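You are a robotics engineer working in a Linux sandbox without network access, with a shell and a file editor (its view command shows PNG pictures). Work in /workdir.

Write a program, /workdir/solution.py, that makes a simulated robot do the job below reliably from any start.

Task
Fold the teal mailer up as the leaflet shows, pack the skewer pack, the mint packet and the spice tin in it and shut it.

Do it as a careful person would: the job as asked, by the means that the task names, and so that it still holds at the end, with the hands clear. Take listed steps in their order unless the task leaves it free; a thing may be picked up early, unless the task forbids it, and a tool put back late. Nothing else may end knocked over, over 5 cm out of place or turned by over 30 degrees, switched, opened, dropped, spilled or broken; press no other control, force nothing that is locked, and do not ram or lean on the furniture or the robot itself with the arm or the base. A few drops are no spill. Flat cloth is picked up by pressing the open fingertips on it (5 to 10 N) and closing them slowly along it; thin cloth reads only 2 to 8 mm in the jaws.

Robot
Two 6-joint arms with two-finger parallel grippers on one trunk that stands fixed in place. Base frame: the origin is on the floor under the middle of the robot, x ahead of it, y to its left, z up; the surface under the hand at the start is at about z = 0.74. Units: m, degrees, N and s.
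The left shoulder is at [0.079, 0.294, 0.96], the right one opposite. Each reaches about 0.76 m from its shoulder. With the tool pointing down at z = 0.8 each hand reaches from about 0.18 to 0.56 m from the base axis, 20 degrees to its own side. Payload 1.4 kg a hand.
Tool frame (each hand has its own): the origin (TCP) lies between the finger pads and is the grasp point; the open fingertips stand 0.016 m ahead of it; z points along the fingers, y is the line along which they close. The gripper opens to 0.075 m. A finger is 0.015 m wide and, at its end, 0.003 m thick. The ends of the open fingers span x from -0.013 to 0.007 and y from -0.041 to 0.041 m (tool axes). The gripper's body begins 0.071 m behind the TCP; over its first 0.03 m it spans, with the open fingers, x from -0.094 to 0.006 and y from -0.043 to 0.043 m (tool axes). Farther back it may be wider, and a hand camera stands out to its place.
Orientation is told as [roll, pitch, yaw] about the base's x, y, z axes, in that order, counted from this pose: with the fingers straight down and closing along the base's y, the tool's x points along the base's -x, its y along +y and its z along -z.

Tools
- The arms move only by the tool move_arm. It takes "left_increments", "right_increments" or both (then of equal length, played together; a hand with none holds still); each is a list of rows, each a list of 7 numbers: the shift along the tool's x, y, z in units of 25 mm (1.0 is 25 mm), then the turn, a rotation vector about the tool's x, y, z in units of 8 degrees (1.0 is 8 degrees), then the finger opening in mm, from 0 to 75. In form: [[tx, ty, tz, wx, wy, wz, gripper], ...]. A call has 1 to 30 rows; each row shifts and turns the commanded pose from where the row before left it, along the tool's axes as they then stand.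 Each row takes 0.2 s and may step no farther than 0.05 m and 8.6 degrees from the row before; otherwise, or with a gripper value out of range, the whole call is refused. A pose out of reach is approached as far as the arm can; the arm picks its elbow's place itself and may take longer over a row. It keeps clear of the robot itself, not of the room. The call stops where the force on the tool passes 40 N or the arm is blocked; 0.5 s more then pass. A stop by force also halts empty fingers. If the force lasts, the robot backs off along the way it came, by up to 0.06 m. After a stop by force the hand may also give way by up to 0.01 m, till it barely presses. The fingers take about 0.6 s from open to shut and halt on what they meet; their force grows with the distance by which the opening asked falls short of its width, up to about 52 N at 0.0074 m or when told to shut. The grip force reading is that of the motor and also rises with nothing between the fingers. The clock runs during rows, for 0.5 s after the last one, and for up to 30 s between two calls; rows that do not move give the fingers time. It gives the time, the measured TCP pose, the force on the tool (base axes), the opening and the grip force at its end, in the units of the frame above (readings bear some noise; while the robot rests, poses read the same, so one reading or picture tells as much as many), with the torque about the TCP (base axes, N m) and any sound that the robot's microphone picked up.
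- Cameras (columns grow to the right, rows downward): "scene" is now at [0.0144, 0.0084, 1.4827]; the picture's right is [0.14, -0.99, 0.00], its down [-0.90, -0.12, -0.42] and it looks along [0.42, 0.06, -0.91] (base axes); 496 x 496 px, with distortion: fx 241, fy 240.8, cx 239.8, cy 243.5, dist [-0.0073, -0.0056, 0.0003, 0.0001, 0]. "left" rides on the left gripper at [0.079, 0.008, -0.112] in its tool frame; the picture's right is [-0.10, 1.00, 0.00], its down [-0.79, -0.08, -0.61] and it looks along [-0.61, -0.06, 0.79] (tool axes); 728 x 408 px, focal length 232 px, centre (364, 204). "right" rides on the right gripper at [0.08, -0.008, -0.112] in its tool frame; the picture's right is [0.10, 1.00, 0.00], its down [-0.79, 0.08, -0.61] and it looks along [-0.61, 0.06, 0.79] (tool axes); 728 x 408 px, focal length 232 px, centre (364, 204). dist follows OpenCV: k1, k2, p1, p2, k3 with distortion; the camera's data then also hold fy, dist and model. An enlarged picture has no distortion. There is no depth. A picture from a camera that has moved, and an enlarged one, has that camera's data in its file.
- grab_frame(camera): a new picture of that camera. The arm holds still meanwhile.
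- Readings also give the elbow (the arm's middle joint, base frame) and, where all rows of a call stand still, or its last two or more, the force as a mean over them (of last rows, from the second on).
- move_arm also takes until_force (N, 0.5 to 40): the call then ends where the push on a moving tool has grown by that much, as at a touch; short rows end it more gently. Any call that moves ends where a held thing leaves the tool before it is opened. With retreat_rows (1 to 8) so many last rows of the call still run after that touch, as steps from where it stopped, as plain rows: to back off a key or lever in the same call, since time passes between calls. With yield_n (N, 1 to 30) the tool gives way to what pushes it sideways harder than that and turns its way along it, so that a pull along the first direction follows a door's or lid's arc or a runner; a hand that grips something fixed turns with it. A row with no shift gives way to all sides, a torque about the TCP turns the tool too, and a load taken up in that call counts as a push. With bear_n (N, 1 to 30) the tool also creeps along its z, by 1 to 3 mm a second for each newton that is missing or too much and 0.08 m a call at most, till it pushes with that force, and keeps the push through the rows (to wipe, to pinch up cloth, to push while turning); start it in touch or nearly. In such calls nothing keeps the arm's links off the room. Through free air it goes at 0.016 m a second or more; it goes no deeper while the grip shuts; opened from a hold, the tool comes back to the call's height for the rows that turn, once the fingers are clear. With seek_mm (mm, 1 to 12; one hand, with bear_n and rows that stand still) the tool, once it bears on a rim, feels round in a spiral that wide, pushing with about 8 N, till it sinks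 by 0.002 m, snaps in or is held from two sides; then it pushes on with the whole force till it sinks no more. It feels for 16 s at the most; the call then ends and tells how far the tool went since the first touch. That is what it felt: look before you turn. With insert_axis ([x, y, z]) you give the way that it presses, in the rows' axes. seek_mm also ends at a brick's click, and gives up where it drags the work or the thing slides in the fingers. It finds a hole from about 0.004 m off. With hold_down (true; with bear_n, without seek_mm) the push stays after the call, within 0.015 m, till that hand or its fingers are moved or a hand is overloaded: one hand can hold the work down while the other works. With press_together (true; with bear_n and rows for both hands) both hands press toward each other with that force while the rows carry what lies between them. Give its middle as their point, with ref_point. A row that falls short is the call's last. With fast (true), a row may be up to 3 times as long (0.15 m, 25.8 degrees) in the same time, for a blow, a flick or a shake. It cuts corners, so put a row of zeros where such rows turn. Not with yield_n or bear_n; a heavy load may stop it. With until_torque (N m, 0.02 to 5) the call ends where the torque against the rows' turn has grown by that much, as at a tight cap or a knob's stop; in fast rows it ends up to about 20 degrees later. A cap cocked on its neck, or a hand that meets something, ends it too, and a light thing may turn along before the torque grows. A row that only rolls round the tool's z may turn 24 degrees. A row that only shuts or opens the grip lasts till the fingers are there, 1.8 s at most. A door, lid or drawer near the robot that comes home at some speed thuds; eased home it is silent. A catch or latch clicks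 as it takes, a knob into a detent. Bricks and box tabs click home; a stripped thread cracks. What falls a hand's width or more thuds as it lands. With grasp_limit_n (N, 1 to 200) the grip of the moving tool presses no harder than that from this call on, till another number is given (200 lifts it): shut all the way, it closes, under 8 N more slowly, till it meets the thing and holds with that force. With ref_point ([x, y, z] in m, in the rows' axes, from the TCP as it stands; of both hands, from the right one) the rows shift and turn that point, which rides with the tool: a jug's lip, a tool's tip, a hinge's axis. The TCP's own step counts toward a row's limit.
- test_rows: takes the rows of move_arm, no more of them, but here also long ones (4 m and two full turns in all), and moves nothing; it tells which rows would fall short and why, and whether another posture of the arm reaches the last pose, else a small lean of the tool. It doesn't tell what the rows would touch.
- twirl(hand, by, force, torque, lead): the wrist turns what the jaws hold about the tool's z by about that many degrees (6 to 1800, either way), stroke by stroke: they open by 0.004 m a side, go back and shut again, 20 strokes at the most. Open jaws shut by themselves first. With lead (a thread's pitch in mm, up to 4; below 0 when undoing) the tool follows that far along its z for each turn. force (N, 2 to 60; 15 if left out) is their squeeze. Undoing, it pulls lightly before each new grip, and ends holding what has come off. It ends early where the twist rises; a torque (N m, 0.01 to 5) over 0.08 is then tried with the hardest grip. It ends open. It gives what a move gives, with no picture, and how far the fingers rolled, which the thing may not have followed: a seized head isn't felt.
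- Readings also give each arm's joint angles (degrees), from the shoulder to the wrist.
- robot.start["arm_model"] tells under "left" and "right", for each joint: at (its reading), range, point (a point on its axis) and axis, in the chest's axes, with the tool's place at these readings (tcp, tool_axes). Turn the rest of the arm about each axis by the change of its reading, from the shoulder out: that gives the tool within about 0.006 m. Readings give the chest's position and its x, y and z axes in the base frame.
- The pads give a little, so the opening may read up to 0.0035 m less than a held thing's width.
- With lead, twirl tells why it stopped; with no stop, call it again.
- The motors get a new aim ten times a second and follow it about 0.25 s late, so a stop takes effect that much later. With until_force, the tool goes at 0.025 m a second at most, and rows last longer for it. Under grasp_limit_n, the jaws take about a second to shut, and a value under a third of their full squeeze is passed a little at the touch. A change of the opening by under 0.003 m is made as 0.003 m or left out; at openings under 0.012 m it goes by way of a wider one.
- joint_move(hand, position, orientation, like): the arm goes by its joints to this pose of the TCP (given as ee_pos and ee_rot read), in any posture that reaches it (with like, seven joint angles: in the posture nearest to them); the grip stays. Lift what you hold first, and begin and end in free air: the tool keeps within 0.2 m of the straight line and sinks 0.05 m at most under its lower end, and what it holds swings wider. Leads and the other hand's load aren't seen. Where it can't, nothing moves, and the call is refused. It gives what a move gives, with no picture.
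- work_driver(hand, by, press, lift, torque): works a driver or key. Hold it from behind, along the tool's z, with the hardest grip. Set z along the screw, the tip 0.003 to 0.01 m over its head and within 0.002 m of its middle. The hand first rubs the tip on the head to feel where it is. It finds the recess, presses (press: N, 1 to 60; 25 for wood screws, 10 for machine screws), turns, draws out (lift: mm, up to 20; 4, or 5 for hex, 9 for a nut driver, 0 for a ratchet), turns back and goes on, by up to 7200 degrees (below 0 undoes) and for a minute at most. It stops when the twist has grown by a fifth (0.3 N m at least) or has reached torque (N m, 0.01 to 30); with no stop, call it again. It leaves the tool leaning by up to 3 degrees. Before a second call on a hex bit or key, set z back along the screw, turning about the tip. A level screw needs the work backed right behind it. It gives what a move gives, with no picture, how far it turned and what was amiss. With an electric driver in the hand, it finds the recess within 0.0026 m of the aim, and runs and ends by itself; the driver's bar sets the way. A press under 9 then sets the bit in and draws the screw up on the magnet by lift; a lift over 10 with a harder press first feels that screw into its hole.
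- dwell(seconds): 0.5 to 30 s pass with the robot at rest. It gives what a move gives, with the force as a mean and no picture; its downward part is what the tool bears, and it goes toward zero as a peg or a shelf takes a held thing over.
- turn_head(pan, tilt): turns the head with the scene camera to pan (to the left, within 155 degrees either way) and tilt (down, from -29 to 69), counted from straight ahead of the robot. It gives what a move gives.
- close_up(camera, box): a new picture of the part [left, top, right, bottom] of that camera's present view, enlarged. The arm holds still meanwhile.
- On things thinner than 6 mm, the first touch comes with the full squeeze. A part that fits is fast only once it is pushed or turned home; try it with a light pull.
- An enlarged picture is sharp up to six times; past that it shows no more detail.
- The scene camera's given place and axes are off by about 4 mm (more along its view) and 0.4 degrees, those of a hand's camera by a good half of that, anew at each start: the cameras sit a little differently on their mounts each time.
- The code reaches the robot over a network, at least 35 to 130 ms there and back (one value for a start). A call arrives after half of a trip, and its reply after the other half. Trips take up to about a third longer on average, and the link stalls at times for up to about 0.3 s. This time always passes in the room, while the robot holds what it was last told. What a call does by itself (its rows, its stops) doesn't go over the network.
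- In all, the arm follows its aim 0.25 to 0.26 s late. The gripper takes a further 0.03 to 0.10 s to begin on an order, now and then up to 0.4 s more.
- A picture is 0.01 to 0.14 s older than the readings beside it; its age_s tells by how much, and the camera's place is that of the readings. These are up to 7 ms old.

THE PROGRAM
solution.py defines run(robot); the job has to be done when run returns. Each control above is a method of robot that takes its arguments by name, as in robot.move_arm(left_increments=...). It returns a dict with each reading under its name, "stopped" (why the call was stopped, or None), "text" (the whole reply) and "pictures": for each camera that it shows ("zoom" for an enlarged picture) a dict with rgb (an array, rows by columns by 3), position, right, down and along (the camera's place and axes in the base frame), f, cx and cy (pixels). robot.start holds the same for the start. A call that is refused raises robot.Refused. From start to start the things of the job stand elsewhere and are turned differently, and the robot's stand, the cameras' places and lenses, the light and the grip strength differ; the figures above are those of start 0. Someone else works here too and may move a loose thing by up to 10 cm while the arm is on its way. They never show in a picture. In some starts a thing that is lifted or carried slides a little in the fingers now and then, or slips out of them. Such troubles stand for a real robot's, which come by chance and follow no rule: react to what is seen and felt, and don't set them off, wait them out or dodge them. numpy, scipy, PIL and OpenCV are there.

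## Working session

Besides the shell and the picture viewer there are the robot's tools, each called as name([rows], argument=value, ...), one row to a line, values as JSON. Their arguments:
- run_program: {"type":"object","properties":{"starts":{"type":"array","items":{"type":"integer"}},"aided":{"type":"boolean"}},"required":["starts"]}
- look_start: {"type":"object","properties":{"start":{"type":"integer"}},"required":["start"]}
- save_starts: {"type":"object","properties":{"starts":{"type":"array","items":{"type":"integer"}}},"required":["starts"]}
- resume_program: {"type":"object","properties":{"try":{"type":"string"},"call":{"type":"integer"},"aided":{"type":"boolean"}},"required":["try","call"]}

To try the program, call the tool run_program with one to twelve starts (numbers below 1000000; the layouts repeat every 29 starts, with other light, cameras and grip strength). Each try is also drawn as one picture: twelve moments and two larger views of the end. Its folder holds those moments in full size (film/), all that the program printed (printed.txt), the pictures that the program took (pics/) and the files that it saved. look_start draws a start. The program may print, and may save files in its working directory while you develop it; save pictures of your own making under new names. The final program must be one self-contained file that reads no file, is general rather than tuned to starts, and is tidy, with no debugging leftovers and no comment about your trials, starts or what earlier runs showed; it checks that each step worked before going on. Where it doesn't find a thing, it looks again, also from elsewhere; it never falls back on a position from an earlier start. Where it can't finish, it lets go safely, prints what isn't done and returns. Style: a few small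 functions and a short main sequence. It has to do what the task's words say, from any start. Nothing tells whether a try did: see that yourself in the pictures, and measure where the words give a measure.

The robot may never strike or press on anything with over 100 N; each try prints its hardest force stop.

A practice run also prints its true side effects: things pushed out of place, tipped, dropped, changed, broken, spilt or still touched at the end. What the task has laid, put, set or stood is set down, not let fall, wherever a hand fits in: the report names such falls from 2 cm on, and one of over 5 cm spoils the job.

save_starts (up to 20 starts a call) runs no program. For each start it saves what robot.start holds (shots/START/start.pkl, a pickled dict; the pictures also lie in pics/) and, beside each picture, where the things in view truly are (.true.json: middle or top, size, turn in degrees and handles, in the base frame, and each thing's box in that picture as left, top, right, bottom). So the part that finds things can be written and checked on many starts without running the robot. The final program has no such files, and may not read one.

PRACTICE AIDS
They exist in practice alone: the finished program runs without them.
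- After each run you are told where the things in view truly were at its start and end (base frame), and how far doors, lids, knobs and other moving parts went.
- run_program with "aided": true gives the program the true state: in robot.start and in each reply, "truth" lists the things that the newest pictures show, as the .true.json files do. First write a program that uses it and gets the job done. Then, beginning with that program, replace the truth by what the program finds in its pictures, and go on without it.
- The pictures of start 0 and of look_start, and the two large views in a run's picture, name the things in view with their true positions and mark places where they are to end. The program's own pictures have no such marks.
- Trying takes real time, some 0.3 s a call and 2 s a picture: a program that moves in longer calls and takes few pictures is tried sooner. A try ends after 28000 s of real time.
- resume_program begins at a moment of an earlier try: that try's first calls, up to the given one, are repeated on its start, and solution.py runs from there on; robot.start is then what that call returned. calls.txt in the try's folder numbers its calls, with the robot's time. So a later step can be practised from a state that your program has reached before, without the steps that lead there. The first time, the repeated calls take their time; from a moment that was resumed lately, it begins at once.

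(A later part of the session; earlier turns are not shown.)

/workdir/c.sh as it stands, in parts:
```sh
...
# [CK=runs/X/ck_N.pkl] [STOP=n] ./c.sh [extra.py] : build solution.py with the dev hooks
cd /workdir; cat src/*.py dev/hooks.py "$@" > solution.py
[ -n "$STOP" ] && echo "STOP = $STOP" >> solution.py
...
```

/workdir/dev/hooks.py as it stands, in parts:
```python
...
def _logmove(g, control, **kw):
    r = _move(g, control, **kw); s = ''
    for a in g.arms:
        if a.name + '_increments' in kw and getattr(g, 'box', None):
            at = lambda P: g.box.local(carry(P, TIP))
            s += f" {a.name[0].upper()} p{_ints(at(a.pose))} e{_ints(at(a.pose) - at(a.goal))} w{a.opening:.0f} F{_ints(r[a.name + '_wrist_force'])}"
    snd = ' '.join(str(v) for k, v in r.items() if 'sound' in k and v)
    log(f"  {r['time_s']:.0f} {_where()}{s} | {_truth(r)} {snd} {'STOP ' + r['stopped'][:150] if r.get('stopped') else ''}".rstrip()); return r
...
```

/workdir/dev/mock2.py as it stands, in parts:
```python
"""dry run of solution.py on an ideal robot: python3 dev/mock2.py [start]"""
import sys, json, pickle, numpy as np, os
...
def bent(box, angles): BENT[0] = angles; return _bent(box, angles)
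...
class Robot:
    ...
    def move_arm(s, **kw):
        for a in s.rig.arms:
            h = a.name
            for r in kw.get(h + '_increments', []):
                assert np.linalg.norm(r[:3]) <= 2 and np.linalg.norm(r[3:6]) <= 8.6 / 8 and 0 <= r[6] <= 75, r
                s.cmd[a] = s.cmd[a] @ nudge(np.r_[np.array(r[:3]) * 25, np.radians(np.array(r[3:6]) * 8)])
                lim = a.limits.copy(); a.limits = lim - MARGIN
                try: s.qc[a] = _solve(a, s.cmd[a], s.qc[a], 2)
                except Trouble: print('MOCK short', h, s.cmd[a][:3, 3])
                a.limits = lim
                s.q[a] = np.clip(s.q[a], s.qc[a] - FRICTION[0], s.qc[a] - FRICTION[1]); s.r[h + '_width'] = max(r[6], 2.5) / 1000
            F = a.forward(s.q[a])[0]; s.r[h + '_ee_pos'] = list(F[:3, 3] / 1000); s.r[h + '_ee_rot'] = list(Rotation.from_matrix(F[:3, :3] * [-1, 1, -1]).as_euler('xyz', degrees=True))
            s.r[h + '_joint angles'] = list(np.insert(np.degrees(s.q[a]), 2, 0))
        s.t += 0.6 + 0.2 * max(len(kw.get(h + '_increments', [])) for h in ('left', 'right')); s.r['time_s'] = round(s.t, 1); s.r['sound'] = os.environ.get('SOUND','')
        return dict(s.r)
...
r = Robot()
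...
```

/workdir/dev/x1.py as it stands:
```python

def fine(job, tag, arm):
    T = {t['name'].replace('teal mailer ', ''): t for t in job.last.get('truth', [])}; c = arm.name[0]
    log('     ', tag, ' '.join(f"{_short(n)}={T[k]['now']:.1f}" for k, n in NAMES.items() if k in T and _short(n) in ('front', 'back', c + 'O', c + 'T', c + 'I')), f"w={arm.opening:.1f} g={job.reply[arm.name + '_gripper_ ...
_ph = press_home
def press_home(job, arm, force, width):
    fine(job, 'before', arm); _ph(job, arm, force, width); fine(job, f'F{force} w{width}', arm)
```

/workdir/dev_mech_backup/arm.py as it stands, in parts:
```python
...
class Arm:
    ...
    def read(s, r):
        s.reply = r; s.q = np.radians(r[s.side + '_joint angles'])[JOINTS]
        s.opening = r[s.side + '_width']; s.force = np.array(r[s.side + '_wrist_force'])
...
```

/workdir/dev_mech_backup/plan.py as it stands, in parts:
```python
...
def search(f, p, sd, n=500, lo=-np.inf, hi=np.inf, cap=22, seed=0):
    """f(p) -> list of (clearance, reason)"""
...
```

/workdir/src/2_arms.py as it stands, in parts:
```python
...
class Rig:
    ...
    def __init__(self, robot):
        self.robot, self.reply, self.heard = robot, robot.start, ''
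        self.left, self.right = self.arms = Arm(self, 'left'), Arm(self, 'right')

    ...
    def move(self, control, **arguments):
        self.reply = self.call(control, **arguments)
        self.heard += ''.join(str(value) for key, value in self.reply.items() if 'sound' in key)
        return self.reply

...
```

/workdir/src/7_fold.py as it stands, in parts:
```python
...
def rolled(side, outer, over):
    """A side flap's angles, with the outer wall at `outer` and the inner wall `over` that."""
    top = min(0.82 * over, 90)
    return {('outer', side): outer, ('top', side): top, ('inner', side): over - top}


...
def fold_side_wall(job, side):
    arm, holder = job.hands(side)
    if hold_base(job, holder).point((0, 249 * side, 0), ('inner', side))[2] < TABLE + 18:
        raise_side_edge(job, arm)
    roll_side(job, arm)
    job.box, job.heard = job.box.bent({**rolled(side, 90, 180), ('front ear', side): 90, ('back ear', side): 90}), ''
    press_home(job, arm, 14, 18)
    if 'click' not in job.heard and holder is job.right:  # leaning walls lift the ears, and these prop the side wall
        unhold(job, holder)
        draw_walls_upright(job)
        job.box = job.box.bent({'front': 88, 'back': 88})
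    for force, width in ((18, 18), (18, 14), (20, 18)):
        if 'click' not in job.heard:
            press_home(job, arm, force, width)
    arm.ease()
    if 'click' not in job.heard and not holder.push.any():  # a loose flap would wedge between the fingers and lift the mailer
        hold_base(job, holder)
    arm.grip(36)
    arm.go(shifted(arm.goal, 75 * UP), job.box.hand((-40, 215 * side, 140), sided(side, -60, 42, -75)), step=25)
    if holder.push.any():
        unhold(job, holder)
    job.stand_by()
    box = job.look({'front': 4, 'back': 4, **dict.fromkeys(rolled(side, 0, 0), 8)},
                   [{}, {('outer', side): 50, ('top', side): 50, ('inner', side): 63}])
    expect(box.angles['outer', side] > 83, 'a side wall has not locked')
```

```bash
cd /workdir; python3 - <<'E'
import pickle,glob,re
for f in glob.glob('runs/**/*.pkl',recursive=True):
    b=open(f,'rb').read()
    for w in (b'heard',b'sound',b'thud',b'microphone'):
        for m in re.finditer(w,b):
            print(f,w,b[max(0,m.start()-30):m.end()+50]); break
E
grep -a -h "SOUND" -r runs --include=log.txt | head; grep -a -n -i "thud\|crack" -r runs --include=log.txt | head
```

```text
runs/068_start14/ck_3.pkl b'heard' b'J\xff\xff\xff\xff\x86\x94G\x00\x00\x00\x00\x00\x00\x00\x00u\x86\x94\x8c\x03job\x94}\x94(\x8c\x05heard\x94\x8c\x00\x94\x8c\x05goods\x94}\x94(\x8c\x0bskewer pack\x94h\x82h\x85K\x00\x85\x94h\x87\x87\x94R\x94(K\x01K\x03\x85\x94'
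runs/068_start14/ck_2.pkl b'heard' b'J\xff\xff\xff\xff\x86\x94G\x00\x00\x00\x00\x00\x00\x00\x00u\x86\x94\x8c\x03job\x94}\x94(\x8c\x05heard\x94\x8c\x00\x94\x8c\x05goods\x94}\x94\x8c\x03eye\x94h\x82h\x85K\x00\x85\x94h\x87\x87\x94R\x94(K\x01K\x04K\x04\x86\x94h\x8f\x89C\x80\x00\x00'
runs/068_start14/ck_1.pkl b'heard' b'J\xff\xff\xff\xff\x86\x94G\x00\x00\x00\x00\x00\x00\x00\x00u\x86\x94\x8c\x03job\x94}\x94(\x8c\x05heard\x94\x8c\x00\x94\x8c\x05goods\x94}\x94\x8c\x03eye\x94h\x82h\x85K\x00\x85\x94h\x87\x87\x94R\x94(K\x01K\x04K\x04\x86\x94h\x8f\x89C\x80\x00\x00'
runs/070_start6/ck_3.pkl b'heard' b'J\xff\xff\xff\xff\x86\x94G\x00\x00\x00\x00\x00\x00\x00\x00u\x86\x94\x8c\x03job\x94}\x94(\x8c\x05heard\x94\x8c\x00\x94\x8c\x05goods\x94}\x94(\x8c\x0bskewer pack\x94h\x82h\x85K\x00\x85\x94h\x87\x87\x94R\x94(K\x01K\x03\x85\x94'
runs/070_start6/ck_6.pkl b'heard' b'J\xff\xff\xff\xff\x86\x94G\x00\x00\x00\x00\x00\x00\x00\x00u\x86\x94\x8c\x03job\x94}\x94(\x8c\x05heard\x94\x8c\x00\x94\x8c\x05goods\x94}\x94(\x8c\x0bskewer pack\x94h\x82h\x85K\x00\x85\x94h\x87\x87\x94R\x94(K\x01K\x03\x85\x94'
runs/070_start6/ck_2.pkl b'heard' b'J\xff\xff\xff\xff\x86\x94G\x00\x00\x00\x00\x00\x00\x00\x00u\x86\x94\x8c\x03job\x94}\x94(\x8c\x05heard\x94\x8c\x00\x94\x8c\x05goods\x94}\x94\x8c\x03eye\x94h\x82h\x85K\x00\x85\x94h\x87\x87\x94R\x94(K\x01K\x04K\x04\x86\x94h\x8f\x89C\x80\x00\x00'
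runs/070_start6/ck_1.pkl b'heard' b'J\xff\xff\xff\xff\x86\x94G\x00\x00\x00\x00\x00\x00\x00\x00u\x86\x94\x8c\x03job\x94}\x94(\x8c\x05heard\x94\x8c\x00\x94\x8c\x05goods\x94}\x94\x8c\x03eye\x94h\x82h\x85K\x00\x85\x94h\x87\x87\x94R\x94(K\x01K\x04K\x04\x86\x94h\x8f\x89C\x80\x00\x00'
runs/070_start6/ck_4.pkl b'heard' b'J\xff\xff\xff\xff\x86\x94G\x00\x00\x00\x00\x00\x00\x00\x00u\x86\x94\x8c\x03job\x94}\x94(\x8c\x05heard\x94\x8c\x00\x94\x8c\x05goods\x94}\x94(\x8c\x0bskewer pack\x94h\x82h\x85K\x00\x85\x94h\x87\x87\x94R\x94(K\x01K\x03\x85\x94'
runs/070_start6/ck_5.pkl b'heard' b'J\xff\xff\xff\xff\x86\x94G\x00\x00\x00\x00\x00\x00\x00\x00u\x86\x94\x8c\x03job\x94}\x94(\x8c\x05heard\x94\x8c\x00\x94\x8c\x05goods\x94}\x94(\x8c\x0bskewer pack\x94h\x82h\x85K\x00\x85\x94h\x87\x87\x94R\x94(K\x01K\x03\x85\x94'
runs/078_start12/ck_10.pkl b'heard' b'J\xff\xff\xff\xff\x86\x94G\x00\x00\x00\x00\x00\x00\x00\x00u\x86\x94\x8c\x03job\x94}\x94(\x8c\x05heard\x94\x8c\x00\x94\x8c\x05goods\x94}\x94(\x8c\x0bskewer pack\x94h\x82h\x85K\x00\x85\x94h\x87\x87\x94R\x94(K\x01K\x03\x85\x94'
runs/078_start12/ck_11.pkl b'heard' b'\xceC\x08\x00\x00\x00\x00\x00\x80V@\x94\x86\x94R\x94u\x86\x94\x8c\x03job\x94}\x94(\x8c\x05heard\x94\x8c\x00\x94\x8c\x05goods\x94}\x94(\x8c\x0bskewer pack\x94h\x82h\x85K\x00\x85\x94h\x87\x87\x94R\x94(K\x01K\x03\x85\x94'
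runs/078_start12/ck_12.pkl b'heard' b'\xceC\x08\x00\x00\x00\x00\x00\x80V@\x94\x86\x94R\x94u\x86\x94\x8c\x03job\x94}\x94(\x8c\x05heard\x94\x8c\x00\x94\x8c\x05goods\x94}\x94(\x8c\x0bmint packet\x94h\x82h\x85K\x00\x85\x94h\x87\x87\x94R\x94(K\x01K\x03\x85\x94'
runs/078_start12/ck_15.pkl b'heard' b'\xceC\x08\xf2\xc7B\xae\x94pV@\x94\x86\x94R\x94u\x86\x94\x8c\x03job\x94}\x94(\x8c\x05heard\x94\x8c\x00\x94\x8c\x05goods\x94}\x94\x8c\x03eye\x94h\x82h\x85K\x00\x85\x94h\x87\x87\x94R\x94(K\x01K\x04K\x04\x86\x94h\x8f\x89C\x80\x00\x00'
runs/078_start12/ck_17.pkl b'heard' b'\xceC\x08\xfa\x90@,5kU@\x94\x86\x94R\x94u\x86\x94\x8c\x03job\x94}\x94(\x8c\x05heard\x94\x8c\x00\x94\x8c\x05goods\x94}\x94\x8c\x03eye\x94h\x82h\x85K\x00\x85\x94h\x87\x87\x94R\x94(K\x01K\x04K\x04\x86\x94h\x8f\x89C\x80\x00\x00'
runs/078_start12/ck_9.pkl b'heard' b'J\xff\xff\xff\xff\x86\x94G\x00\x00\x00\x00\x00\x00\x00\x00u\x86\x94\x8c\x03job\x94}\x94(\x8c\x05heard\x94\x8c\x00\x94\x8c\x05goods\x94}\x94(\x8c\x0bskewer pack\x94h\x82h\x85K\x00\x85\x94h\x87\x87\x94R\x94(K\x01K\x03\x85\x94'
runs/078_start12/ck_13.pkl b'heard' b'\xceC\x08\x00\x00\x00\x00\x00\x80V@\x94\x86\x94R\x94u\x86\x94\x8c\x03job\x94}\x94(\x8c\x05heard\x94\x8c\x00\x94\x8c\x05goods\x94}\x94\x8c\tspice tin\x94h\x82h\x85K\x00\x85\x94h\x87\x87\x94R\x94(K\x01K\x03\x85\x94h\x8f\x89'
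runs/078_start12/ck_16.pkl b'heard' b'\xceC\x08Z%l\xbf\x18\xb2U@\x94\x86\x94R\x94u\x86\x94\x8c\x03job\x94}\x94(\x8c\x05heard\x94\x8c\x00\x94\x8c\x05goods\x94}\x94\x8c\x03eye\x94h\x82h\x85K\x00\x85\x94h\x87\x87\x94R\x94(K\x01K\x04K\x04\x86\x94h\x8f\x89C\x80\x00\x00'
runs/078_start12/ck_14.pkl b'heard' b'\xceC\x08\xdbY\xc9\xe9;~V@\x94\x86\x94R\x94u\x86\x94\x8c\x03job\x94}\x94(\x8c\x05heard\x94\x8c\x00\x94\x8c\x05goods\x94}\x94\x8c\x03eye\x94h\x82h\x85K\x00\x85\x94h\x87\x87\x94R\x94(K\x01K\x04K\x04\x86\x94h\x8f\x89C\x80\x00\x00'
runs/067_start0/ck_2.pkl b'heard' b'J\xff\xff\xff\xff\x86\x94G\x00\x00\x00\x00\x00\x00\x00\x00u\x86\x94\x8c\x03job\x94}\x94(\x8c\x05heard\x94\x8c\x00\x94\x8c\x05goods\x94}\x94\x8c\x03eye\x94h\x82h\x85K\x00\x85\x94h\x87\x87\x94R\x94(K\x01K\x04K\x04\x86\x94h\x8f\x89C\x80\xff\xff'
runs/068_start24/ck_3.pkl b'heard' b'J\xff\xff\xff\xff\x86\x94G\x00\x00\x00\x00\x00\x00\x00\x00u\x86\x94\x8c\x03job\x94}\x94(\x8c\x05heard\x94\x8c\x00\x94\x8c\x05goods\x94}\x94(\x8c\x0bskewer pack\x94h\x82h\x85K\x00\x85\x94h\x87\x87\x94R\x94(K\x01K\x03\x85\x94'
runs/068_start24/ck_2.pkl b'heard' b'J\xff\xff\xff\xff\x86\x94G\x00\x00\x00\x00\x00\x00\x00\x00u\x86\x94\x8c\x03job\x94}\x94(\x8c\x05heard\x94\x8c\x00\x94\x8c\x05goods\x94}\x94\x8c\x03eye\x94h\x82h\x85K\x00\x85\x94h\x87\x87\x94R\x94(K\x01K\x04K\x04\x86\x94h\x8f\x89C\x80\x00\x00'
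runs/068_start24/ck_1.pkl b'heard' b'J\xff\xff\xff\xff\x86\x94G\x00\x00\x00\x00\x00\x00\x00\x00u\x86\x94\x8c\x03job\x94}\x94(\x8c\x05heard\x94\x8c\x00\x94\x8c\x05goods\x94}\x94\x8c\x03eye\x94h\x82h\x85K\x00\x85\x94h\x87\x87\x94R\x94(K\x01K\x04K\x04\x86\x94h\x8f\x89C\x80\x00\x00'
runs/077_start12/ck_9.pkl b'heard' b'J\xff\xff\xff\xff\x86\x94G\x00\x00\x00\x00\x00\x00\x00\x00u\x86\x94\x8c\x03job\x94}\x94(\x8c\x05heard\x94\x8c\x00\x94\x8c\x05goods\x94}\x94(\x8c\x0bskewer pack\x94h\x82h\x85K\x00\x85\x94h\x87\x87\x94R\x94(K\x01K\x03\x85\x94'
runs/071_start12/ck_over.pkl b'heard' b'J\xff\xff\xff\xff\x86\x94G\x00\x00\x00\x00\x00\x00\x00\x00u\x86\x94\x8c\x03job\x94}\x94(\x8c\x05heard\x94\x8c\x00\x94\x8c\x05goods\x94}\x94(\x8c\x0bskewer pack\x94h\x82h\x85K\x00\x85\x94h\x87\x87\x94R\x94(K\x01K\x03\x85\x94'
runs/071_start12/ck_rolled.pkl b'heard' b'J\xff\xff\xff\xff\x86\x94G\x00\x00\x00\x00\x00\x00\x00\x00u\x86\x94\x8c\x03job\x94}\x94(\x8c\x05heard\x94\x8c\x00\x94\x8c\x05goods\x94}\x94(\x8c\x0bskewer pack\x94h\x82h\x85K\x00\x85\x94h\x87\x87\x94R\x94(K\x01K\x03\x85\x94'
runs/071_start12/ck_9.pkl b'heard' b'J\xff\xff\xff\xff\x86\x94G\x00\x00\x00\x00\x00\x00\x00\x00u\x86\x94\x8c\x03job\x94}\x94(\x8c\x05heard\x94\x8c\x00\x94\x8c\x05goods\x94}\x94(\x8c\x0bskewer pack\x94h\x82h\x85K\x00\x85\x94h\x87\x87\x94R\x94(K\x01K\x03\x85\x94'
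runs/074_start12/ck_10.pkl b'heard' b'J\xff\xff\xff\xff\x86\x94G\x00\x00\x00\x00\x00\x00\x00\x00u\x86\x94\x8c\x03job\x94}\x94(\x8c\x05heard\x94\x8c\x00\x94\x8c\x05goods\x94}\x94(\x8c\x0bskewer pack\x94h\x82h\x85K\x00\x85\x94h\x87\x87\x94R\x94(K\x01K\x03\x85\x94'
runs/074_start12/ck_9.pkl b'heard' b'J\xff\xff\xff\xff\x86\x94G\x00\x00\x00\x00\x00\x00\x00\x00u\x86\x94\x8c\x03job\x94}\x94(\x8c\x05heard\x94\x8c\x00\x94\x8c\x05goods\x94}\x94(\x8c\x0bskewer pack\x94h\x82h\x85K\x00\x85\x94h\x87\x87\x94R\x94(K\x01K\x03\x85\x94'
runs/074_start12/ck_drawn.pkl b'heard' b'J\xff\xff\xff\xff\x86\x94G@\x12\x00\x00\x00\x00\x00\x00u\x86\x94\x8c\x03job\x94}\x94(\x8c\x05heard\x94\x8c\x00\x94\x8c\x05goods\x94}\x94(\x8c\x0bskewer pack\x94h\x82h\x85K\x00\x85\x94h\x87\x87\x94R\x94(K\x01K\x03\x85\x94'
runs/070_start23/ck_3.pkl b'heard' b'J\xff\xff\xff\xff\x86\x94G\x00\x00\x00\x00\x00\x00\x00\x00u\x86\x94\x8c\x03job\x94}\x94(\x8c\x05heard\x94\x8c\x00\x94\x8c\x05goods\x94}\x94(\x8c\x0bskewer pack\x94h\x82h\x85K\x00\x85\x94h\x87\x87\x94R\x94(K\x01K\x03\x85\x94'
runs/070_start23/ck_6.pkl b'heard' b'J\xff\xff\xff\xff\x86\x94G\x00\x00\x00\x00\x00\x00\x00\x00u\x86\x94\x8c\x03job\x94}\x94(\x8c\x05heard\x94\x8c\x00\x94\x8c\x05goods\x94}\x94(\x8c\x0bskewer pack\x94h\x82h\x85K\x00\x85\x94h\x87\x87\x94R\x94(K\x01K\x03\x85\x94'
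runs/070_start23/ck_2.pkl b'heard' b'J\xff\xff\xff\xff\x86\x94G\x00\x00\x00\x00\x00\x00\x00\x00u\x86\x94\x8c\x03job\x94}\x94(\x8c\x05heard\x94\x8c\x00\x94\x8c\x05goods\x94}\x94\x8c\x03eye\x94h\x82h\x85K\x00\x85\x94h\x87\x87\x94R\x94(K\x01K\x04K\x04\x86\x94h\x8f\x89C\x80\x00\x00'
runs/070_start23/ck_1.pkl b'heard' b'J\xff\xff\xff\xff\x86\x94G\x00\x00\x00\x00\x00\x00\x00\x00u\x86\x94\x8c\x03job\x94}\x94(\x8c\x05heard\x94\x8c\x00\x94\x8c\x05goods\x94}\x94\x8c\x03eye\x94h\x82h\x85K\x00\x85\x94h\x87\x87\x94R\x94(K\x01K\x04K\x04\x86\x94h\x8f\x89C\x80\x00\x00'
runs/070_start23/ck_4.pkl b'heard' b'J\xff\xff\xff\xff\x86\x94G\x00\x00\x00\x00\x00\x00\x00\x00u\x86\x94\x8c\x03job\x94}\x94(\x8c\x05heard\x94\x8c\x00\x94\x8c\x05goods\x94}\x94(\x8c\x0bskewer pack\x94h\x82h\x85K\x00\x85\x94h\x87\x87\x94R\x94(K\x01K\x03\x85\x94'
runs/070_start23/ck_5.pkl b'heard' b'J\xff\xff\xff\xff\x86\x94G\x00\x00\x00\x00\x00\x00\x00\x00u\x86\x94\x8c\x03job\x94}\x94(\x8c\x05heard\x94\x8c\x00\x94\x8c\x05goods\x94}\x94(\x8c\x0bskewer pack\x94h\x82h\x85K\x00\x85\x94h\x87\x87\x94R\x94(K\x01K\x03\x85\x94'
runs/068_start6/ck_2.pkl b'heard' b'J\xff\xff\xff\xff\x86\x94G\x00\x00\x00\x00\x00\x00\x00\x00u\x86\x94\x8c\x03job\x94}\x94(\x8c\x05heard\x94\x8c\x00\x94\x8c\x05goods\x94}\x94\x8c\x03eye\x94h\x82h\x85K\x00\x85\x94h\x87\x87\x94R\x94(K\x01K\x04K\x04\x86\x94h\x8f\x89C\x80\x00\x00'
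runs/068_start6/ck_1.pkl b'heard' b'J\xff\xff\xff\xff\x86\x94G\x00\x00\x00\x00\x00\x00\x00\x00u\x86\x94\x8c\x03job\x94}\x94(\x8c\x05heard\x94\x8c\x00\x94\x8c\x05goods\x94}\x94\x8c\x03eye\x94h\x82h\x85K\x00\x85\x94h\x87\x87\x94R\x94(K\x01K\x04K\x04\x86\x94h\x8f\x89C\x80\x00\x00'
runs/070_start12/ck_10.pkl b'heard' b'J\xff\xff\xff\xff\x86\x94G\x00\x00\x00\x00\x00\x00\x00\x00u\x86\x94\x8c\x03job\x94}\x94(\x8c\x05heard\x94\x8c\x00\x94\x8c\x05goods\x94}\x94(\x8c\x0bskewer pack\x94h\x82h\x85K\x00\x85\x94h\x87\x87\x94R\x94(K\x01K\x03\x85\x94'
runs/070_start12/ck_7.pkl b'heard' b'J\xff\xff\xff\xff\x86\x94G\x00\x00\x00\x00\x00\x00\x00\x00u\x86\x94\x8c\x03job\x94}\x94(\x8c\x05heard\x94\x8c\x00\x94\x8c\x05goods\x94}\x94(\x8c\x0bskewer pack\x94h\x82h\x85K\x00\x85\x94h\x87\x87\x94R\x94(K\x01K\x03\x85\x94'
runs/070_start12/ck_11.pkl b'heard' b'\x8fC\x08{\xc26\xd5qJV@\x94\x86\x94R\x94u\x86\x94\x8c\x03job\x94}\x94(\x8c\x05heard\x94\x8c\x00\x94\x8c\x05goods\x94}\x94(\x8c\x0bskewer pack\x94h\x82h\x85K\x00\x85\x94h\x87\x87\x94R\x94(K\x01K\x03\x85\x94'
runs/070_start12/ck_3.pkl b'heard' b'J\xff\xff\xff\xff\x86\x94G\x00\x00\x00\x00\x00\x00\x00\x00u\x86\x94\x8c\x03job\x94}\x94(\x8c\x05heard\x94\x8c\x00\x94\x8c\x05goods\x94}\x94(\x8c\x0bskewer pack\x94h\x82h\x85K\x00\x85\x94h\x87\x87\x94R\x94(K\x01K\x03\x85\x94'
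runs/070_start12/ck_8.pkl b'heard' b'J\xff\xff\xff\xff\x86\x94G\x00\x00\x00\x00\x00\x00\x00\x00u\x86\x94\x8c\x03job\x94}\x94(\x8c\x05heard\x94\x8c\x00\x94\x8c\x05goods\x94}\x94(\x8c\x0bskewer pack\x94h\x82h\x85K\x00\x85\x94h\x87\x87\x94R\x94(K\x01K\x03\x85\x94'
runs/070_start12/ck_6.pkl b'heard' b'J\xff\xff\xff\xff\x86\x94G\x00\x00\x00\x00\x00\x00\x00\x00u\x86\x94\x8c\x03job\x94}\x94(\x8c\x05heard\x94\x8c\x00\x94\x8c\x05goods\x94}\x94(\x8c\x0bskewer pack\x94h\x82h\x85K\x00\x85\x94h\x87\x87\x94R\x94(K\x01K\x03\x85\x94'
runs/070_start12/ck_2.pkl b'heard' b'J\xff\xff\xff\xff\x86\x94G\x00\x00\x00\x00\x00\x00\x00\x00u\x86\x94\x8c\x03job\x94}\x94(\x8c\x05heard\x94\x8c\x00\x94\x8c\x05goods\x94}\x94\x8c\x03eye\x94h\x82h\x85K\x00\x85\x94h\x87\x87\x94R\x94(K\x01K\x04K\x04\x86\x94h\x8f\x89C\x80\x00\x00'
runs/070_start12/ck_1.pkl b'heard' b'J\xff\xff\xff\xff\x86\x94G\x00\x00\x00\x00\x00\x00\x00\x00u\x86\x94\x8c\x03job\x94}\x94(\x8c\x05heard\x94\x8c\x00\x94\x8c\x05goods\x94}\x94\x8c\x03eye\x94h\x82h\x85K\x00\x85\x94h\x87\x87\x94R\x94(K\x01K\x04K\x04\x86\x94h\x8f\x89C\x80\x00\x00'
runs/070_start12/ck_9.pkl b'heard' b'J\xff\xff\xff\xff\x86\x94G\x00\x00\x00\x00\x00\x00\x00\x00u\x86\x94\x8c\x03job\x94}\x94(\x8c\x05heard\x94\x8c\x00\x94\x8c\x05goods\x94}\x94(\x8c\x0bskewer pack\x94h\x82h\x85K\x00\x85\x94h\x87\x87\x94R\x94(K\x01K\x03\x85\x94'
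runs/070_start12/ck_4.pkl b'heard' b'J\xff\xff\xff\xff\x86\x94G\x00\x00\x00\x00\x00\x00\x00\x00u\x86\x94\x8c\x03job\x94}\x94(\x8c\x05heard\x94\x8c\x00\x94\x8c\x05goods\x94}\x94(\x8c\x0bskewer pack\x94h\x82h\x85K\x00\x85\x94h\x87\x87\x94R\x94(K\x01K\x03\x85\x94'
runs/070_start12/ck_5.pkl b'heard' b'J\xff\xff\xff\xff\x86\x94G\x00\x00\x00\x00\x00\x00\x00\x00u\x86\x94\x8c\x03job\x94}\x94(\x8c\x05heard\x94\x8c\x00\x94\x8c\x05goods\x94}\x94(\x8c\x0bskewer pack\x94h\x82h\x85K\x00\x85\x94h\x87\x87\x94R\x94(K\x01K\x03\x85\x94'
runs/070_start0/ck_3.pkl b'heard' b'J\xff\xff\xff\xff\x86\x94G\x00\x00\x00\x00\x00\x00\x00\x00u\x86\x94\x8c\x03job\x94}\x94(\x8c\x05heard\x94\x8c\x00\x94\x8c\x05goods\x94}\x94(\x8c\x0bskewer pack\x94h\x82h\x85K\x00\x85\x94h\x87\x87\x94R\x94(K\x01K\x03\x85\x94'
runs/070_start0/ck_6.pkl b'heard' b'J\xff\xff\xff\xff\x86\x94G\x00\x00\x00\x00\x00\x00\x00\x00u\x86\x94\x8c\x03job\x94}\x94(\x8c\x05heard\x94\x8c\x00\x94\x8c\x05goods\x94}\x94(\x8c\x0bskewer pack\x94h\x82h\x85K\x00\x85\x94h\x87\x87\x94R\x94(K\x01K\x03\x85\x94'
runs/070_start0/ck_2.pkl b'heard' b'J\xff\xff\xff\xff\x86\x94G\x00\x00\x00\x00\x00\x00\x00\x00u\x86\x94\x8c\x03job\x94}\x94(\x8c\x05heard\x94\x8c\x00\x94\x8c\x05goods\x94}\x94\x8c\x03eye\x94h\x82h\x85K\x00\x85\x94h\x87\x87\x94R\x94(K\x01K\x04K\x04\x86\x94h\x8f\x89C\x80\xff\xff'
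runs/070_start0/ck_1.pkl b'heard' b'J\xff\xff\xff\xff\x86\x94G\x00\x00\x00\x00\x00\x00\x00\x00u\x86\x94\x8c\x03job\x94}\x94(\x8c\x05heard\x94\x8c\x00\x94\x8c\x05goods\x94}\x94\x8c\x03eye\x94h\x82h\x85K\x00\x85\x94h\x87\x87\x94R\x94(K\x01K\x04K\x04\x86\x94h\x8f\x89C\x80\xff\xff'
runs/070_start0/ck_4.pkl b'heard' b'J\xff\xff\xff\xff\x86\x94G\x00\x00\x00\x00\x00\x00\x00\x00u\x86\x94\x8c\x03job\x94}\x94(\x8c\x05heard\x94\x8c\x00\x94\x8c\x05goods\x94}\x94(\x8c\x0bskewer pack\x94h\x82h\x85K\x00\x85\x94h\x87\x87\x94R\x94(K\x01K\x03\x85\x94'
runs/070_start0/ck_5.pkl b'heard' b'J\xff\xff\xff\xff\x86\x94G\x00\x00\x00\x00\x00\x00\x00\x00u\x86\x94\x8c\x03job\x94}\x94(\x8c\x05heard\x94\x8c\x00\x94\x8c\x05goods\x94}\x94(\x8c\x0bskewer pack\x94h\x82h\x85K\x00\x85\x94h\x87\x87\x94R\x94(K\x01K\x03\x85\x94'
runs/068_start0/ck_2.pkl b'heard' b'J\xff\xff\xff\xff\x86\x94G\x00\x00\x00\x00\x00\x00\x00\x00u\x86\x94\x8c\x03job\x94}\x94(\x8c\x05heard\x94\x8c\x00\x94\x8c\x05goods\x94}\x94\x8c\x03eye\x94h\x82h\x85K\x00\x85\x94h\x87\x87\x94R\x94(K\x01K\x04K\x04\x86\x94h\x8f\x89C\x80\xff\xff'
runs/068_start0/ck_1.pkl b'heard' b'J\xff\xff\xff\xff\x86\x94G\x00\x00\x00\x00\x00\x00\x00\x00u\x86\x94\x8c\x03job\x94}\x94(\x8c\x05heard\x94\x8c\x00\x94\x8c\x05goods\x94}\x94\x8c\x03eye\x94h\x82h\x85K\x00\x85\x94h\x87\x87\x94R\x94(K\x01K\x04K\x04\x86\x94h\x8f\x89C\x80\xff\xff'
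runs/076_start12/ck_9.pkl b'heard' b'J\xff\xff\xff\xff\x86\x94G\x00\x00\x00\x00\x00\x00\x00\x00u\x86\x94\x8c\x03job\x94}\x94(\x8c\x05heard\x94\x8c\x00\x94\x8c\x05goods\x94}\x94(\x8c\x0bskewer pack\x94h\x82h\x85K\x00\x85\x94h\x87\x87\x94R\x94(K\x01K\x03\x85\x94'
runs/075_start12/ck_9.pkl b'heard' b'J\xff\xff\xff\xff\x86\x94G\x00\x00\x00\x00\x00\x00\x00\x00u\x86\x94\x8c\x03job\x94}\x94(\x8c\x05heard\x94\x8c\x00\x94\x8c\x05goods\x94}\x94(\x8c\x0bskewer pack\x94h\x82h\x85K\x00\x85\x94h\x87\x87\x94R\x94(K\x01K\x03\x85\x94'
runs/069_start12/ck_3.pkl b'heard' b'J\xff\xff\xff\xff\x86\x94G\x00\x00\x00\x00\x00\x00\x00\x00u\x86\x94\x8c\x03job\x94}\x94(\x8c\x05heard\x94\x8c\x00\x94\x8c\x05goods\x94}\x94(\x8c\x0bskewer pack\x94h\x82h\x85K\x00\x85\x94h\x87\x87\x94R\x94(K\x01K\x03\x85\x94'
runs/069_start12/ck_6.pkl b'heard' b'J\xff\xff\xff\xff\x86\x94G\x00\x00\x00\x00\x00\x00\x00\x00u\x86\x94\x8c\x03job\x94}\x94(\x8c\x05heard\x94\x8c\x00\x94\x8c\x05goods\x94}\x94(\x8c\x0bskewer pack\x94h\x82h\x85K\x00\x85\x94h\x87\x87\x94R\x94(K\x01K\x03\x85\x94'
runs/069_start12/ck_2.pkl b'heard' b'J\xff\xff\xff\xff\x86\x94G\x00\x00\x00\x00\x00\x00\x00\x00u\x86\x94\x8c\x03job\x94}\x94(\x8c\x05heard\x94\x8c\x00\x94\x8c\x05goods\x94}\x94\x8c\x03eye\x94h\x82h\x85K\x00\x85\x94h\x87\x87\x94R\x94(K\x01K\x04K\x04\x86\x94h\x8f\x89C\x80\x00\x00'
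runs/069_start12/ck_1.pkl b'heard' b'J\xff\xff\xff\xff\x86\x94G\x00\x00\x00\x00\x00\x00\x00\x00u\x86\x94\x8c\x03job\x94}\x94(\x8c\x05heard\x94\x8c\x00\x94\x8c\x05goods\x94}\x94\x8c\x03eye\x94h\x82h\x85K\x00\x85\x94h\x87\x87\x94R\x94(K\x01K\x04K\x04\x86\x94h\x8f\x89C\x80\x00\x00'
runs/069_start12/ck_4.pkl b'heard' b'J\xff\xff\xff\xff\x86\x94G\x00\x00\x00\x00\x00\x00\x00\x00u\x86\x94\x8c\x03job\x94}\x94(\x8c\x05heard\x94\x8c\x00\x94\x8c\x05goods\x94}\x94(\x8c\x0bskewer pack\x94h\x82h\x85K\x00\x85\x94h\x87\x87\x94R\x94(K\x01K\x03\x85\x94'
runs/069_start12/ck_5.pkl b'heard' b'J\xff\xff\xff\xff\x86\x94G\x00\x00\x00\x00\x00\x00\x00\x00u\x86\x94\x8c\x03job\x94}\x94(\x8c\x05heard\x94\x8c\x00\x94\x8c\x05goods\x94}\x94(\x8c\x0bskewer pack\x94h\x82h\x85K\x00\x85\x94h\x87\x87\x94R\x94(K\x01K\x03\x85\x94'
runs/069_start0/ck_7.pkl b'heard' b'J\xff\xff\xff\xff\x86\x94G\x00\x00\x00\x00\x00\x00\x00\x00u\x86\x94\x8c\x03job\x94}\x94(\x8c\x05heard\x94\x8c\x00\x94\x8c\x05goods\x94}\x94(\x8c\x0bskewer pack\x94h\x82h\x85K\x00\x85\x94h\x87\x87\x94R\x94(K\x01K\x03\x85\x94'
runs/069_start0/ck_3.pkl b'heard' b'J\xff\xff\xff\xff\x86\x94G\x00\x00\x00\x00\x00\x00\x00\x00u\x86\x94\x8c\x03job\x94}\x94(\x8c\x05heard\x94\x8c\x00\x94\x8c\x05goods\x94}\x94(\x8c\x0bskewer pack\x94h\x82h\x85K\x00\x85\x94h\x87\x87\x94R\x94(K\x01K\x03\x85\x94'
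runs/069_start0/ck_8.pkl b'heard' b'J\xff\xff\xff\xff\x86\x94G\x00\x00\x00\x00\x00\x00\x00\x00u\x86\x94\x8c\x03job\x94}\x94(\x8c\x05heard\x94\x8c\x00\x94\x8c\x05goods\x94}\x94(\x8c\x0bskewer pack\x94h\x82h\x85K\x00\x85\x94h\x87\x87\x94R\x94(K\x01K\x03\x85\x94'
runs/069_start0/ck_6.pkl b'heard' b'J\xff\xff\xff\xff\x86\x94G\x00\x00\x00\x00\x00\x00\x00\x00u\x86\x94\x8c\x03job\x94}\x94(\x8c\x05heard\x94\x8c\x00\x94\x8c\x05goods\x94}\x94(\x8c\x0bskewer pack\x94h\x82h\x85K\x00\x85\x94h\x87\x87\x94R\x94(K\x01K\x03\x85\x94'
runs/069_start0/ck_2.pkl b'heard' b'J\xff\xff\xff\xff\x86\x94G\x00\x00\x00\x00\x00\x00\x00\x00u\x86\x94\x8c\x03job\x94}\x94(\x8c\x05heard\x94\x8c\x00\x94\x8c\x05goods\x94}\x94\x8c\x03eye\x94h\x82h\x85K\x00\x85\x94h\x87\x87\x94R\x94(K\x01K\x04K\x04\x86\x94h\x8f\x89C\x80\xff\xff'
runs/069_start0/ck_1.pkl b'heard' b'J\xff\xff\xff\xff\x86\x94G\x00\x00\x00\x00\x00\x00\x00\x00u\x86\x94\x8c\x03job\x94}\x94(\x8c\x05heard\x94\x8c\x00\x94\x8c\x05goods\x94}\x94\x8c\x03eye\x94h\x82h\x85K\x00\x85\x94h\x87\x87\x94R\x94(K\x01K\x04K\x04\x86\x94h\x8f\x89C\x80\xff\xff'
runs/069_start0/ck_4.pkl b'heard' b'J\xff\xff\xff\xff\x86\x94G\x00\x00\x00\x00\x00\x00\x00\x00u\x86\x94\x8c\x03job\x94}\x94(\x8c\x05heard\x94\x8c\x00\x94\x8c\x05goods\x94}\x94(\x8c\x0bskewer pack\x94h\x82h\x85K\x00\x85\x94h\x87\x87\x94R\x94(K\x01K\x03\x85\x94'
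runs/069_start0/ck_5.pkl b'heard' b'J\xff\xff\xff\xff\x86\x94G\x00\x00\x00\x00\x00\x00\x00\x00u\x86\x94\x8c\x03job\x94}\x94(\x8c\x05heard\x94\x8c\x00\x94\x8c\x05goods\x94}\x94(\x8c\x0bskewer pack\x94h\x82h\x85K\x00\x85\x94h\x87\x87\x94R\x94(K\x01K\x03\x85\x94'
runs/066_start0/ck_2.pkl b'heard' b'J\xff\xff\xff\xff\x86\x94G\x00\x00\x00\x00\x00\x00\x00\x00u\x86\x94\x8c\x03job\x94}\x94(\x8c\x05heard\x94\x8c\x00\x94\x8c\x05goods\x94}\x94\x8c\x03eye\x94h\x82h\x85K\x00\x85\x94h\x87\x87\x94R\x94(K\x01K\x04K\x04\x86\x94h\x8f\x89C\x80\xff\xff'
runs/066_start0/ck_1.pkl b'heard' b'J\xff\xff\xff\xff\x86\x94G\x00\x00\x00\x00\x00\x00\x00\x00u\x86\x94\x8c\x03job\x94}\x94(\x8c\x05heard\x94\x8c\x00\x94\x8c\x05goods\x94}\x94\x8c\x03eye\x94h\x82h\x85K\x00\x85\x94h\x87\x87\x94R\x94(K\x01K\x04K\x04\x86\x94h\x8f\x89C\x80\xff\xff'
runs/072_start12/ck_9.pkl b'heard' b'J\xff\xff\xff\xff\x86\x94G\x00\x00\x00\x00\x00\x00\x00\x00u\x86\x94\x8c\x03job\x94}\x94(\x8c\x05heard\x94\x8c\x00\x94\x8c\x05goods\x94}\x94(\x8c\x0bskewer pack\x94h\x82h\x85K\x00\x85\x94h\x87\x87\x94R\x94(K\x01K\x03\x85\x94'
runs/073_start12/ck_9.pkl b'heard' b'J\xff\xff\xff\xff\x86\x94G\x00\x00\x00\x00\x00\x00\x00\x00u\x86\x94\x8c\x03job\x94}\x94(\x8c\x05heard\x94\x8c\x00\x94\x8c\x05goods\x94}\x94(\x8c\x0bskewer pack\x94h\x82h\x85K\x00\x85\x94h\x87\x87\x94R\x94(K\x01K\x03\x85\x94'
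SOUND 490.2 click, click
SOUND 415.6 click, click
```

```bash
cd /workdir; python3 - <<'E'
import re
p='src/2_arms.py'; s=open(p).read()
s=s.replace("""        self.heard += ''.join(str(value) for key, value in self.reply.items() if 'sound' in key)
""","""        self.clicks += self.reply['text'].count('click')
""").replace("self.robot, self.reply, self.heard = robot, robot.start, ''","self.robot, self.reply, self.clicks = robot, robot.start, 0")
open(p,'w').write(s)
p='src/7_fold.py'; s=open(p).read()
s=s.replace("job.box, job.heard = job.box.bent({**rolled(side, 90, 180), ('front ear', side): 90, ('back ear', side): 90}), ''","job.box, job.clicks = job.box.bent({**rolled(side, 90, 180), ('front ear', side): 90, ('back ear', side): 90}), 0")
s=s.replace("'click' not in job.heard","job.clicks < 2")
open(p,'w').write(s)
p='dev/hooks.py'; s=open(p).read()
s=s.replace("snd = ' '.join(str(v) for k, v in r.items() if 'sound' in k and v)","snd = ' '.join('SOUND ' + l[:90] for l in r['text'].splitlines() if re.search('click|thud|crack|heard|sound', l))")
open(p,'w').write(s)
p='dev/mock2.py'; s=open(p).read()
s=s.replace("s.r['sound'] = os.environ.get('SOUND','')","s.r['text'] = os.environ.get('SOUND','')")
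open(p,'w').write(s)
E
grep -n "text" dev/mock2.py | cut -c1-160; cat c.sh m.sh; PLACE='[430,0,0]' STEPS='[9,10]' SOUND='click click' FAST=1 ./m.sh 0 | tail; CK=runs/070_start12/ck_9.pkl STOP=11 ./c.sh dev/x1.py | tail -3
```

```text
78:        s.t += 0.6 + 0.2 * max(len(kw.get(h + '_increments', [])) for h in ('left', 'right')); s.r['time_s'] = round(s.t, 1); s.r['text'] = os.environ.get('S
#!/bin/bash
# [CK=runs/X/ck_N.pkl] [STOP=n] ./c.sh [extra.py] : build solution.py with the dev hooks
cd /workdir; cat src/*.py dev/hooks.py "$@" > solution.py
[ -n "$STOP" ] && echo "STOP = $STOP" >> solution.py
if [ -n "$CK" ]; then python3 - <<P
import pickle,os,zlib,base64
raw=open('$CK','rb').read(); open('solution.py','a').write(f"CK = '{base64.b64encode(zlib.compress(raw)).decode()}'\n")
t=pickle.loads(raw)['t']; d=os.path.dirname('$CK')
L=[l.split() for l in open(d+'/calls.txt')]; print('RESUME',os.path.basename(d),[(l[0],l[3][:9]) for l in L if l[0].isdigit() and abs(float(l[1])-t)<0.06])
P
fi
python3 -m py_compile solution.py
#!/bin/bash
# [PLACE='[420,0,0]'] [ONLY=1] ./m.sh [start] : dry run of src on the mock
cd /workdir; cat src/*.py > /tmp/mock_solution.py; python3 dev/mock2.py "$@" 2>&1 | tail -${T:-40} | cut -c1-200
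0 edge 204 at [430.   0.   0.]
The mailer is folded, packed and shut.
mock ok 138 s
RESUME 070_start12 [('387', 'move_arm')]
```

resume_program(try="070_start12", call=387, aided=true)

```text
start 12: the program ran to its end; ended at 726 s after 113 calls; force stops 0; side effects: none; picture: runs/079_start12/film.png
truly, at the start (base frame, m): teal mailer middle [0.276, 0.117, 0.741], turned -91.0 degrees; skewer pack middle [0.376, -0.327, 0.748], turned -115.0 degrees; teal mailer inside top [0.28, 0.117, 0.743], turned -91.0 degrees; mint packet middle [0.438, 0.386, 0.748], turned 128.0 degrees; spice tin middle [0.227, 0.463, 0.748], turned 122.0 degrees; teal mailer right outer wall middle [0.274, -0.022, 0.741], turned to 0.0 degrees (shut 90.0, open 0.0); teal mailer right front ear middle [0.178, -0.009, 0.741], turned to -0.0 degrees (shut 90.0, open 0.0); teal mailer right wall top middle [0.273, -0.061, 0.741], turned to 0.0 degrees (shut 90.0, open 0.0); teal mailer front wall middle [0.179, 0.119, 0.741], turned to 0.0 degrees (shut 90.0, open 0.0); teal mailer right back ear middle [0.37, -0.012, 0.741], turned to 0.0 degrees (shut 90.0, open 0.0); teal mailer back wall middle [0.373, 0.115, 0.741], turned to -0.0 degrees (shut 90.0, open 0.0); teal mailer right inner wall middle [0.273, -0.099, 0.741], turned to 0.0 degrees (shut 90.0, open 0.0); teal mailer left inner wall middle [0.28, 0.333, 0.741], turned to 0.0 degrees (shut 90.0, open 0.0); teal mailer left wall top middle [0.279, 0.295, 0.741], turned to 0.0 degrees (shut 90.0, open 0.0); teal mailer right lid wing middle [0.467, -0.005, 0.741], turned to 0.0 degrees (shut 90.0, open 0.0); teal mailer left outer wall middle [0.278, 0.256, 0.741], turned to 0.0 degrees (shut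 90.0, open 0.0)
truly, at the end (base frame, m): teal mailer middle [0.436, 0.02, 0.741], turned -86.0 degrees; skewer pack middle [0.375, -0.426, 0.748], turned -116.0 degrees; teal mailer inside top [0.44, 0.02, 0.743], turned -86.0 degrees; mint packet middle [0.483, 0.441, 0.748], turned 129.0 degrees; spice tin middle [0.287, 0.47, 0.748], turned 121.0 degrees; teal mailer left lid wing middle [0.486, 0.142, 0.873], turned to 10.3 degrees (shut 90.0, open 0.0); teal mailer left wall top middle [0.429, 0.12, 0.813], turned to 79.9 degrees (shut 90.0, open 0.0); teal mailer right wall top middle [0.443, -0.08, 0.813], turned to 81.8 degrees (shut 90.0, open 0.0); teal mailer right lid wing middle [0.508, -0.094, 0.873], turned to 0.1 degrees (shut 90.0, open 0.0); teal mailer left front ear middle [0.395, 0.118, 0.776], turned to 89.6 degrees (shut 90.0, open 0.0); teal mailer right front ear middle [0.409, -0.082, 0.776], turned to 89.6 degrees (shut 90.0, open 0.0); teal mailer left outer wall middle [0.429, 0.123, 0.777], turned to 89.7 degrees (shut 90.0, open 0.0); teal mailer right outer wall middle [0.444, -0.083, 0.777], turned to 89.7 degrees (shut 90.0, open 0.0); teal mailer left inner wall middle [0.429, 0.116, 0.779], turned to 99.5 degrees (shut 90.0, open 0.0); teal mailer right inner wall middle [0.443, -0.076, 0.778], turned to 97.5 degrees (shut 90.0, open 0.0); teal mailer left back ear middle [0.463, 0.122, 0.776], turned to 89.6 degrees (shut 90.0, open 0.0)
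truly, parts that move: teal mailer right outer wall turns from 90 (shut) to 0 (open) degrees: 0 at the start, 0 to 90.3 on the way, 89.7 at the end; teal mailer right front ear turns from 90 (shut) to 0 (open) degrees: -0 at the start, -0 to 90.7 on the way, 89.6 at the end; teal mailer right wall top turns from 90 (shut) to 0 (open) degrees: 0 at the start, -0.1 to 99.7 on the way, 81.8 at the end; teal mailer front wall turns from 90 (shut) to 0 (open) degrees: 0 at the start, 0 to 89.3 on the way, 89.3 at the end; teal mailer right back ear turns from 90 (shut) to 0 (open) degrees: 0 at the start, 0 to 90.3 on the way, 89.6 at the end; teal mailer back wall turns from 90 (shut) to 0 (open) degrees: -0 at the start, -0 to 89.3 on the way, 89.3 at the end; teal mailer right inner wall turns from 90 (shut) to 0 (open) degrees: 0 at the start, 0 to 109.7 on the way, 97.5 at the end; teal mailer left inner wall turns from 90 (shut) to 0 (open) degrees: 0 at the start, 0 to 109.6 on the way, 99.5 at the end
Not done: pack the skewer pack, pack the mint packet, pack the spice tin, fold the tuck flap, fold the left wing, fold the right wing, shut the lid
```

```bash
cd /workdir; grep -A1 "press_home\|SOUND\|STOP\|before\|LOOK\|TROUBLE" runs/079_start12/log.txt | grep -v "^--\|reach:" | cut -c1-220
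```

```text
572 LOOK hold:1046<hold_base:1281 [429.1  12.8   3.5] d-3,-6,0 front=84 back=84 lFE=93 lBE=93 lW=9 rFE=92 rBE=91 | 
  574 raise_side_edge:1235<fold_side_wall:1287 L p1,238,93 e1,-5,0 w40 F-10,0,0 |
  624 follow:306<glide:312 L p13,102,31 e-5,-1,-1 w18 F0,0,1 | lT=70 lI=110  STOP stopped in row 5 (left hand): the held thing left the tool; the commanded pose is now the measured one
  624 relax:368<follow:306 |
      before front=83.7 back=83.8 lO=90.3 lT=70.8 lI=109.2 w=18.2 g=2.7 [ 0.5  1.2 -0.3]
  630 press_home:1276<press_home:1607 L p13,101,13 e-5,-2,-4 w18 F0,-2,18 | front=86 back=86 lT=80 lI=100 SOUND heard: click, click
      F14 w18 front=86.2 back=85.9 lO=90.3 lT=80.1 lI=100.1 w=18.3 g=2.4 [ 1.   0.9 -0.4]
642 LOOK fold_side_wall:1306 [429.7  12.6   3.2] d-3,-6,0 front=89 back=87 lFE=90 lBE=90 lW=9 lO=89 lT=89(80) lI=90(99) rFE=92 rBE=91 | 
642 STEP 10 lock the right wall
656 LOOK hold:1046<hold_base:1281 [429.8  12.6   3.2] d-3,-6,0 front=89 back=87 lFE=90 lBE=90 lW=9 lO=88 lT=89(80) lI=90(99) rFE=92 rBE=91 | 
  658 raise_side_edge:1235<fold_side_wall:1287 R p4,-236,92 e4,6,-1 w40 F-10,-1,-1 |
  706 follow:306<glide:312 R p22,-100,38 e4,-1,4 w24 F0,-1,-1 | rT=69 rI=109 x=436  STOP stopped in row 6 (right hand): the held thing left the tool; the commanded pose is now the measured one
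  707 relax:368<follow:306 |
      before back=87.9 rO=90.3 rT=68.7 rI=109.7 w=17.9 g=4.3 [-0.2 -1.2  0.8]
  714 press_home:1276<press_home:1607 R p23,-101,17 e5,3,-1 w18 F2,3,17 | rT=82 rI=98 SOUND heard: click, click
      F14 w18 back=89.2 rO=90.3 rT=81.5 rI=98.3 w=17.5 g=1.3 [-0.3 -0.6  2. ]
726 LOOK fold_side_wall:1306 [432.3  13.7   4. ] d-4,-6,0 front=91 back=88 lFE=90 lBE=90 lW=10 lO=89 lT=89(80) lI=90(100) rFE=90 rBE=90 rO=89 rT=90(82) rI=91(98) | 
```

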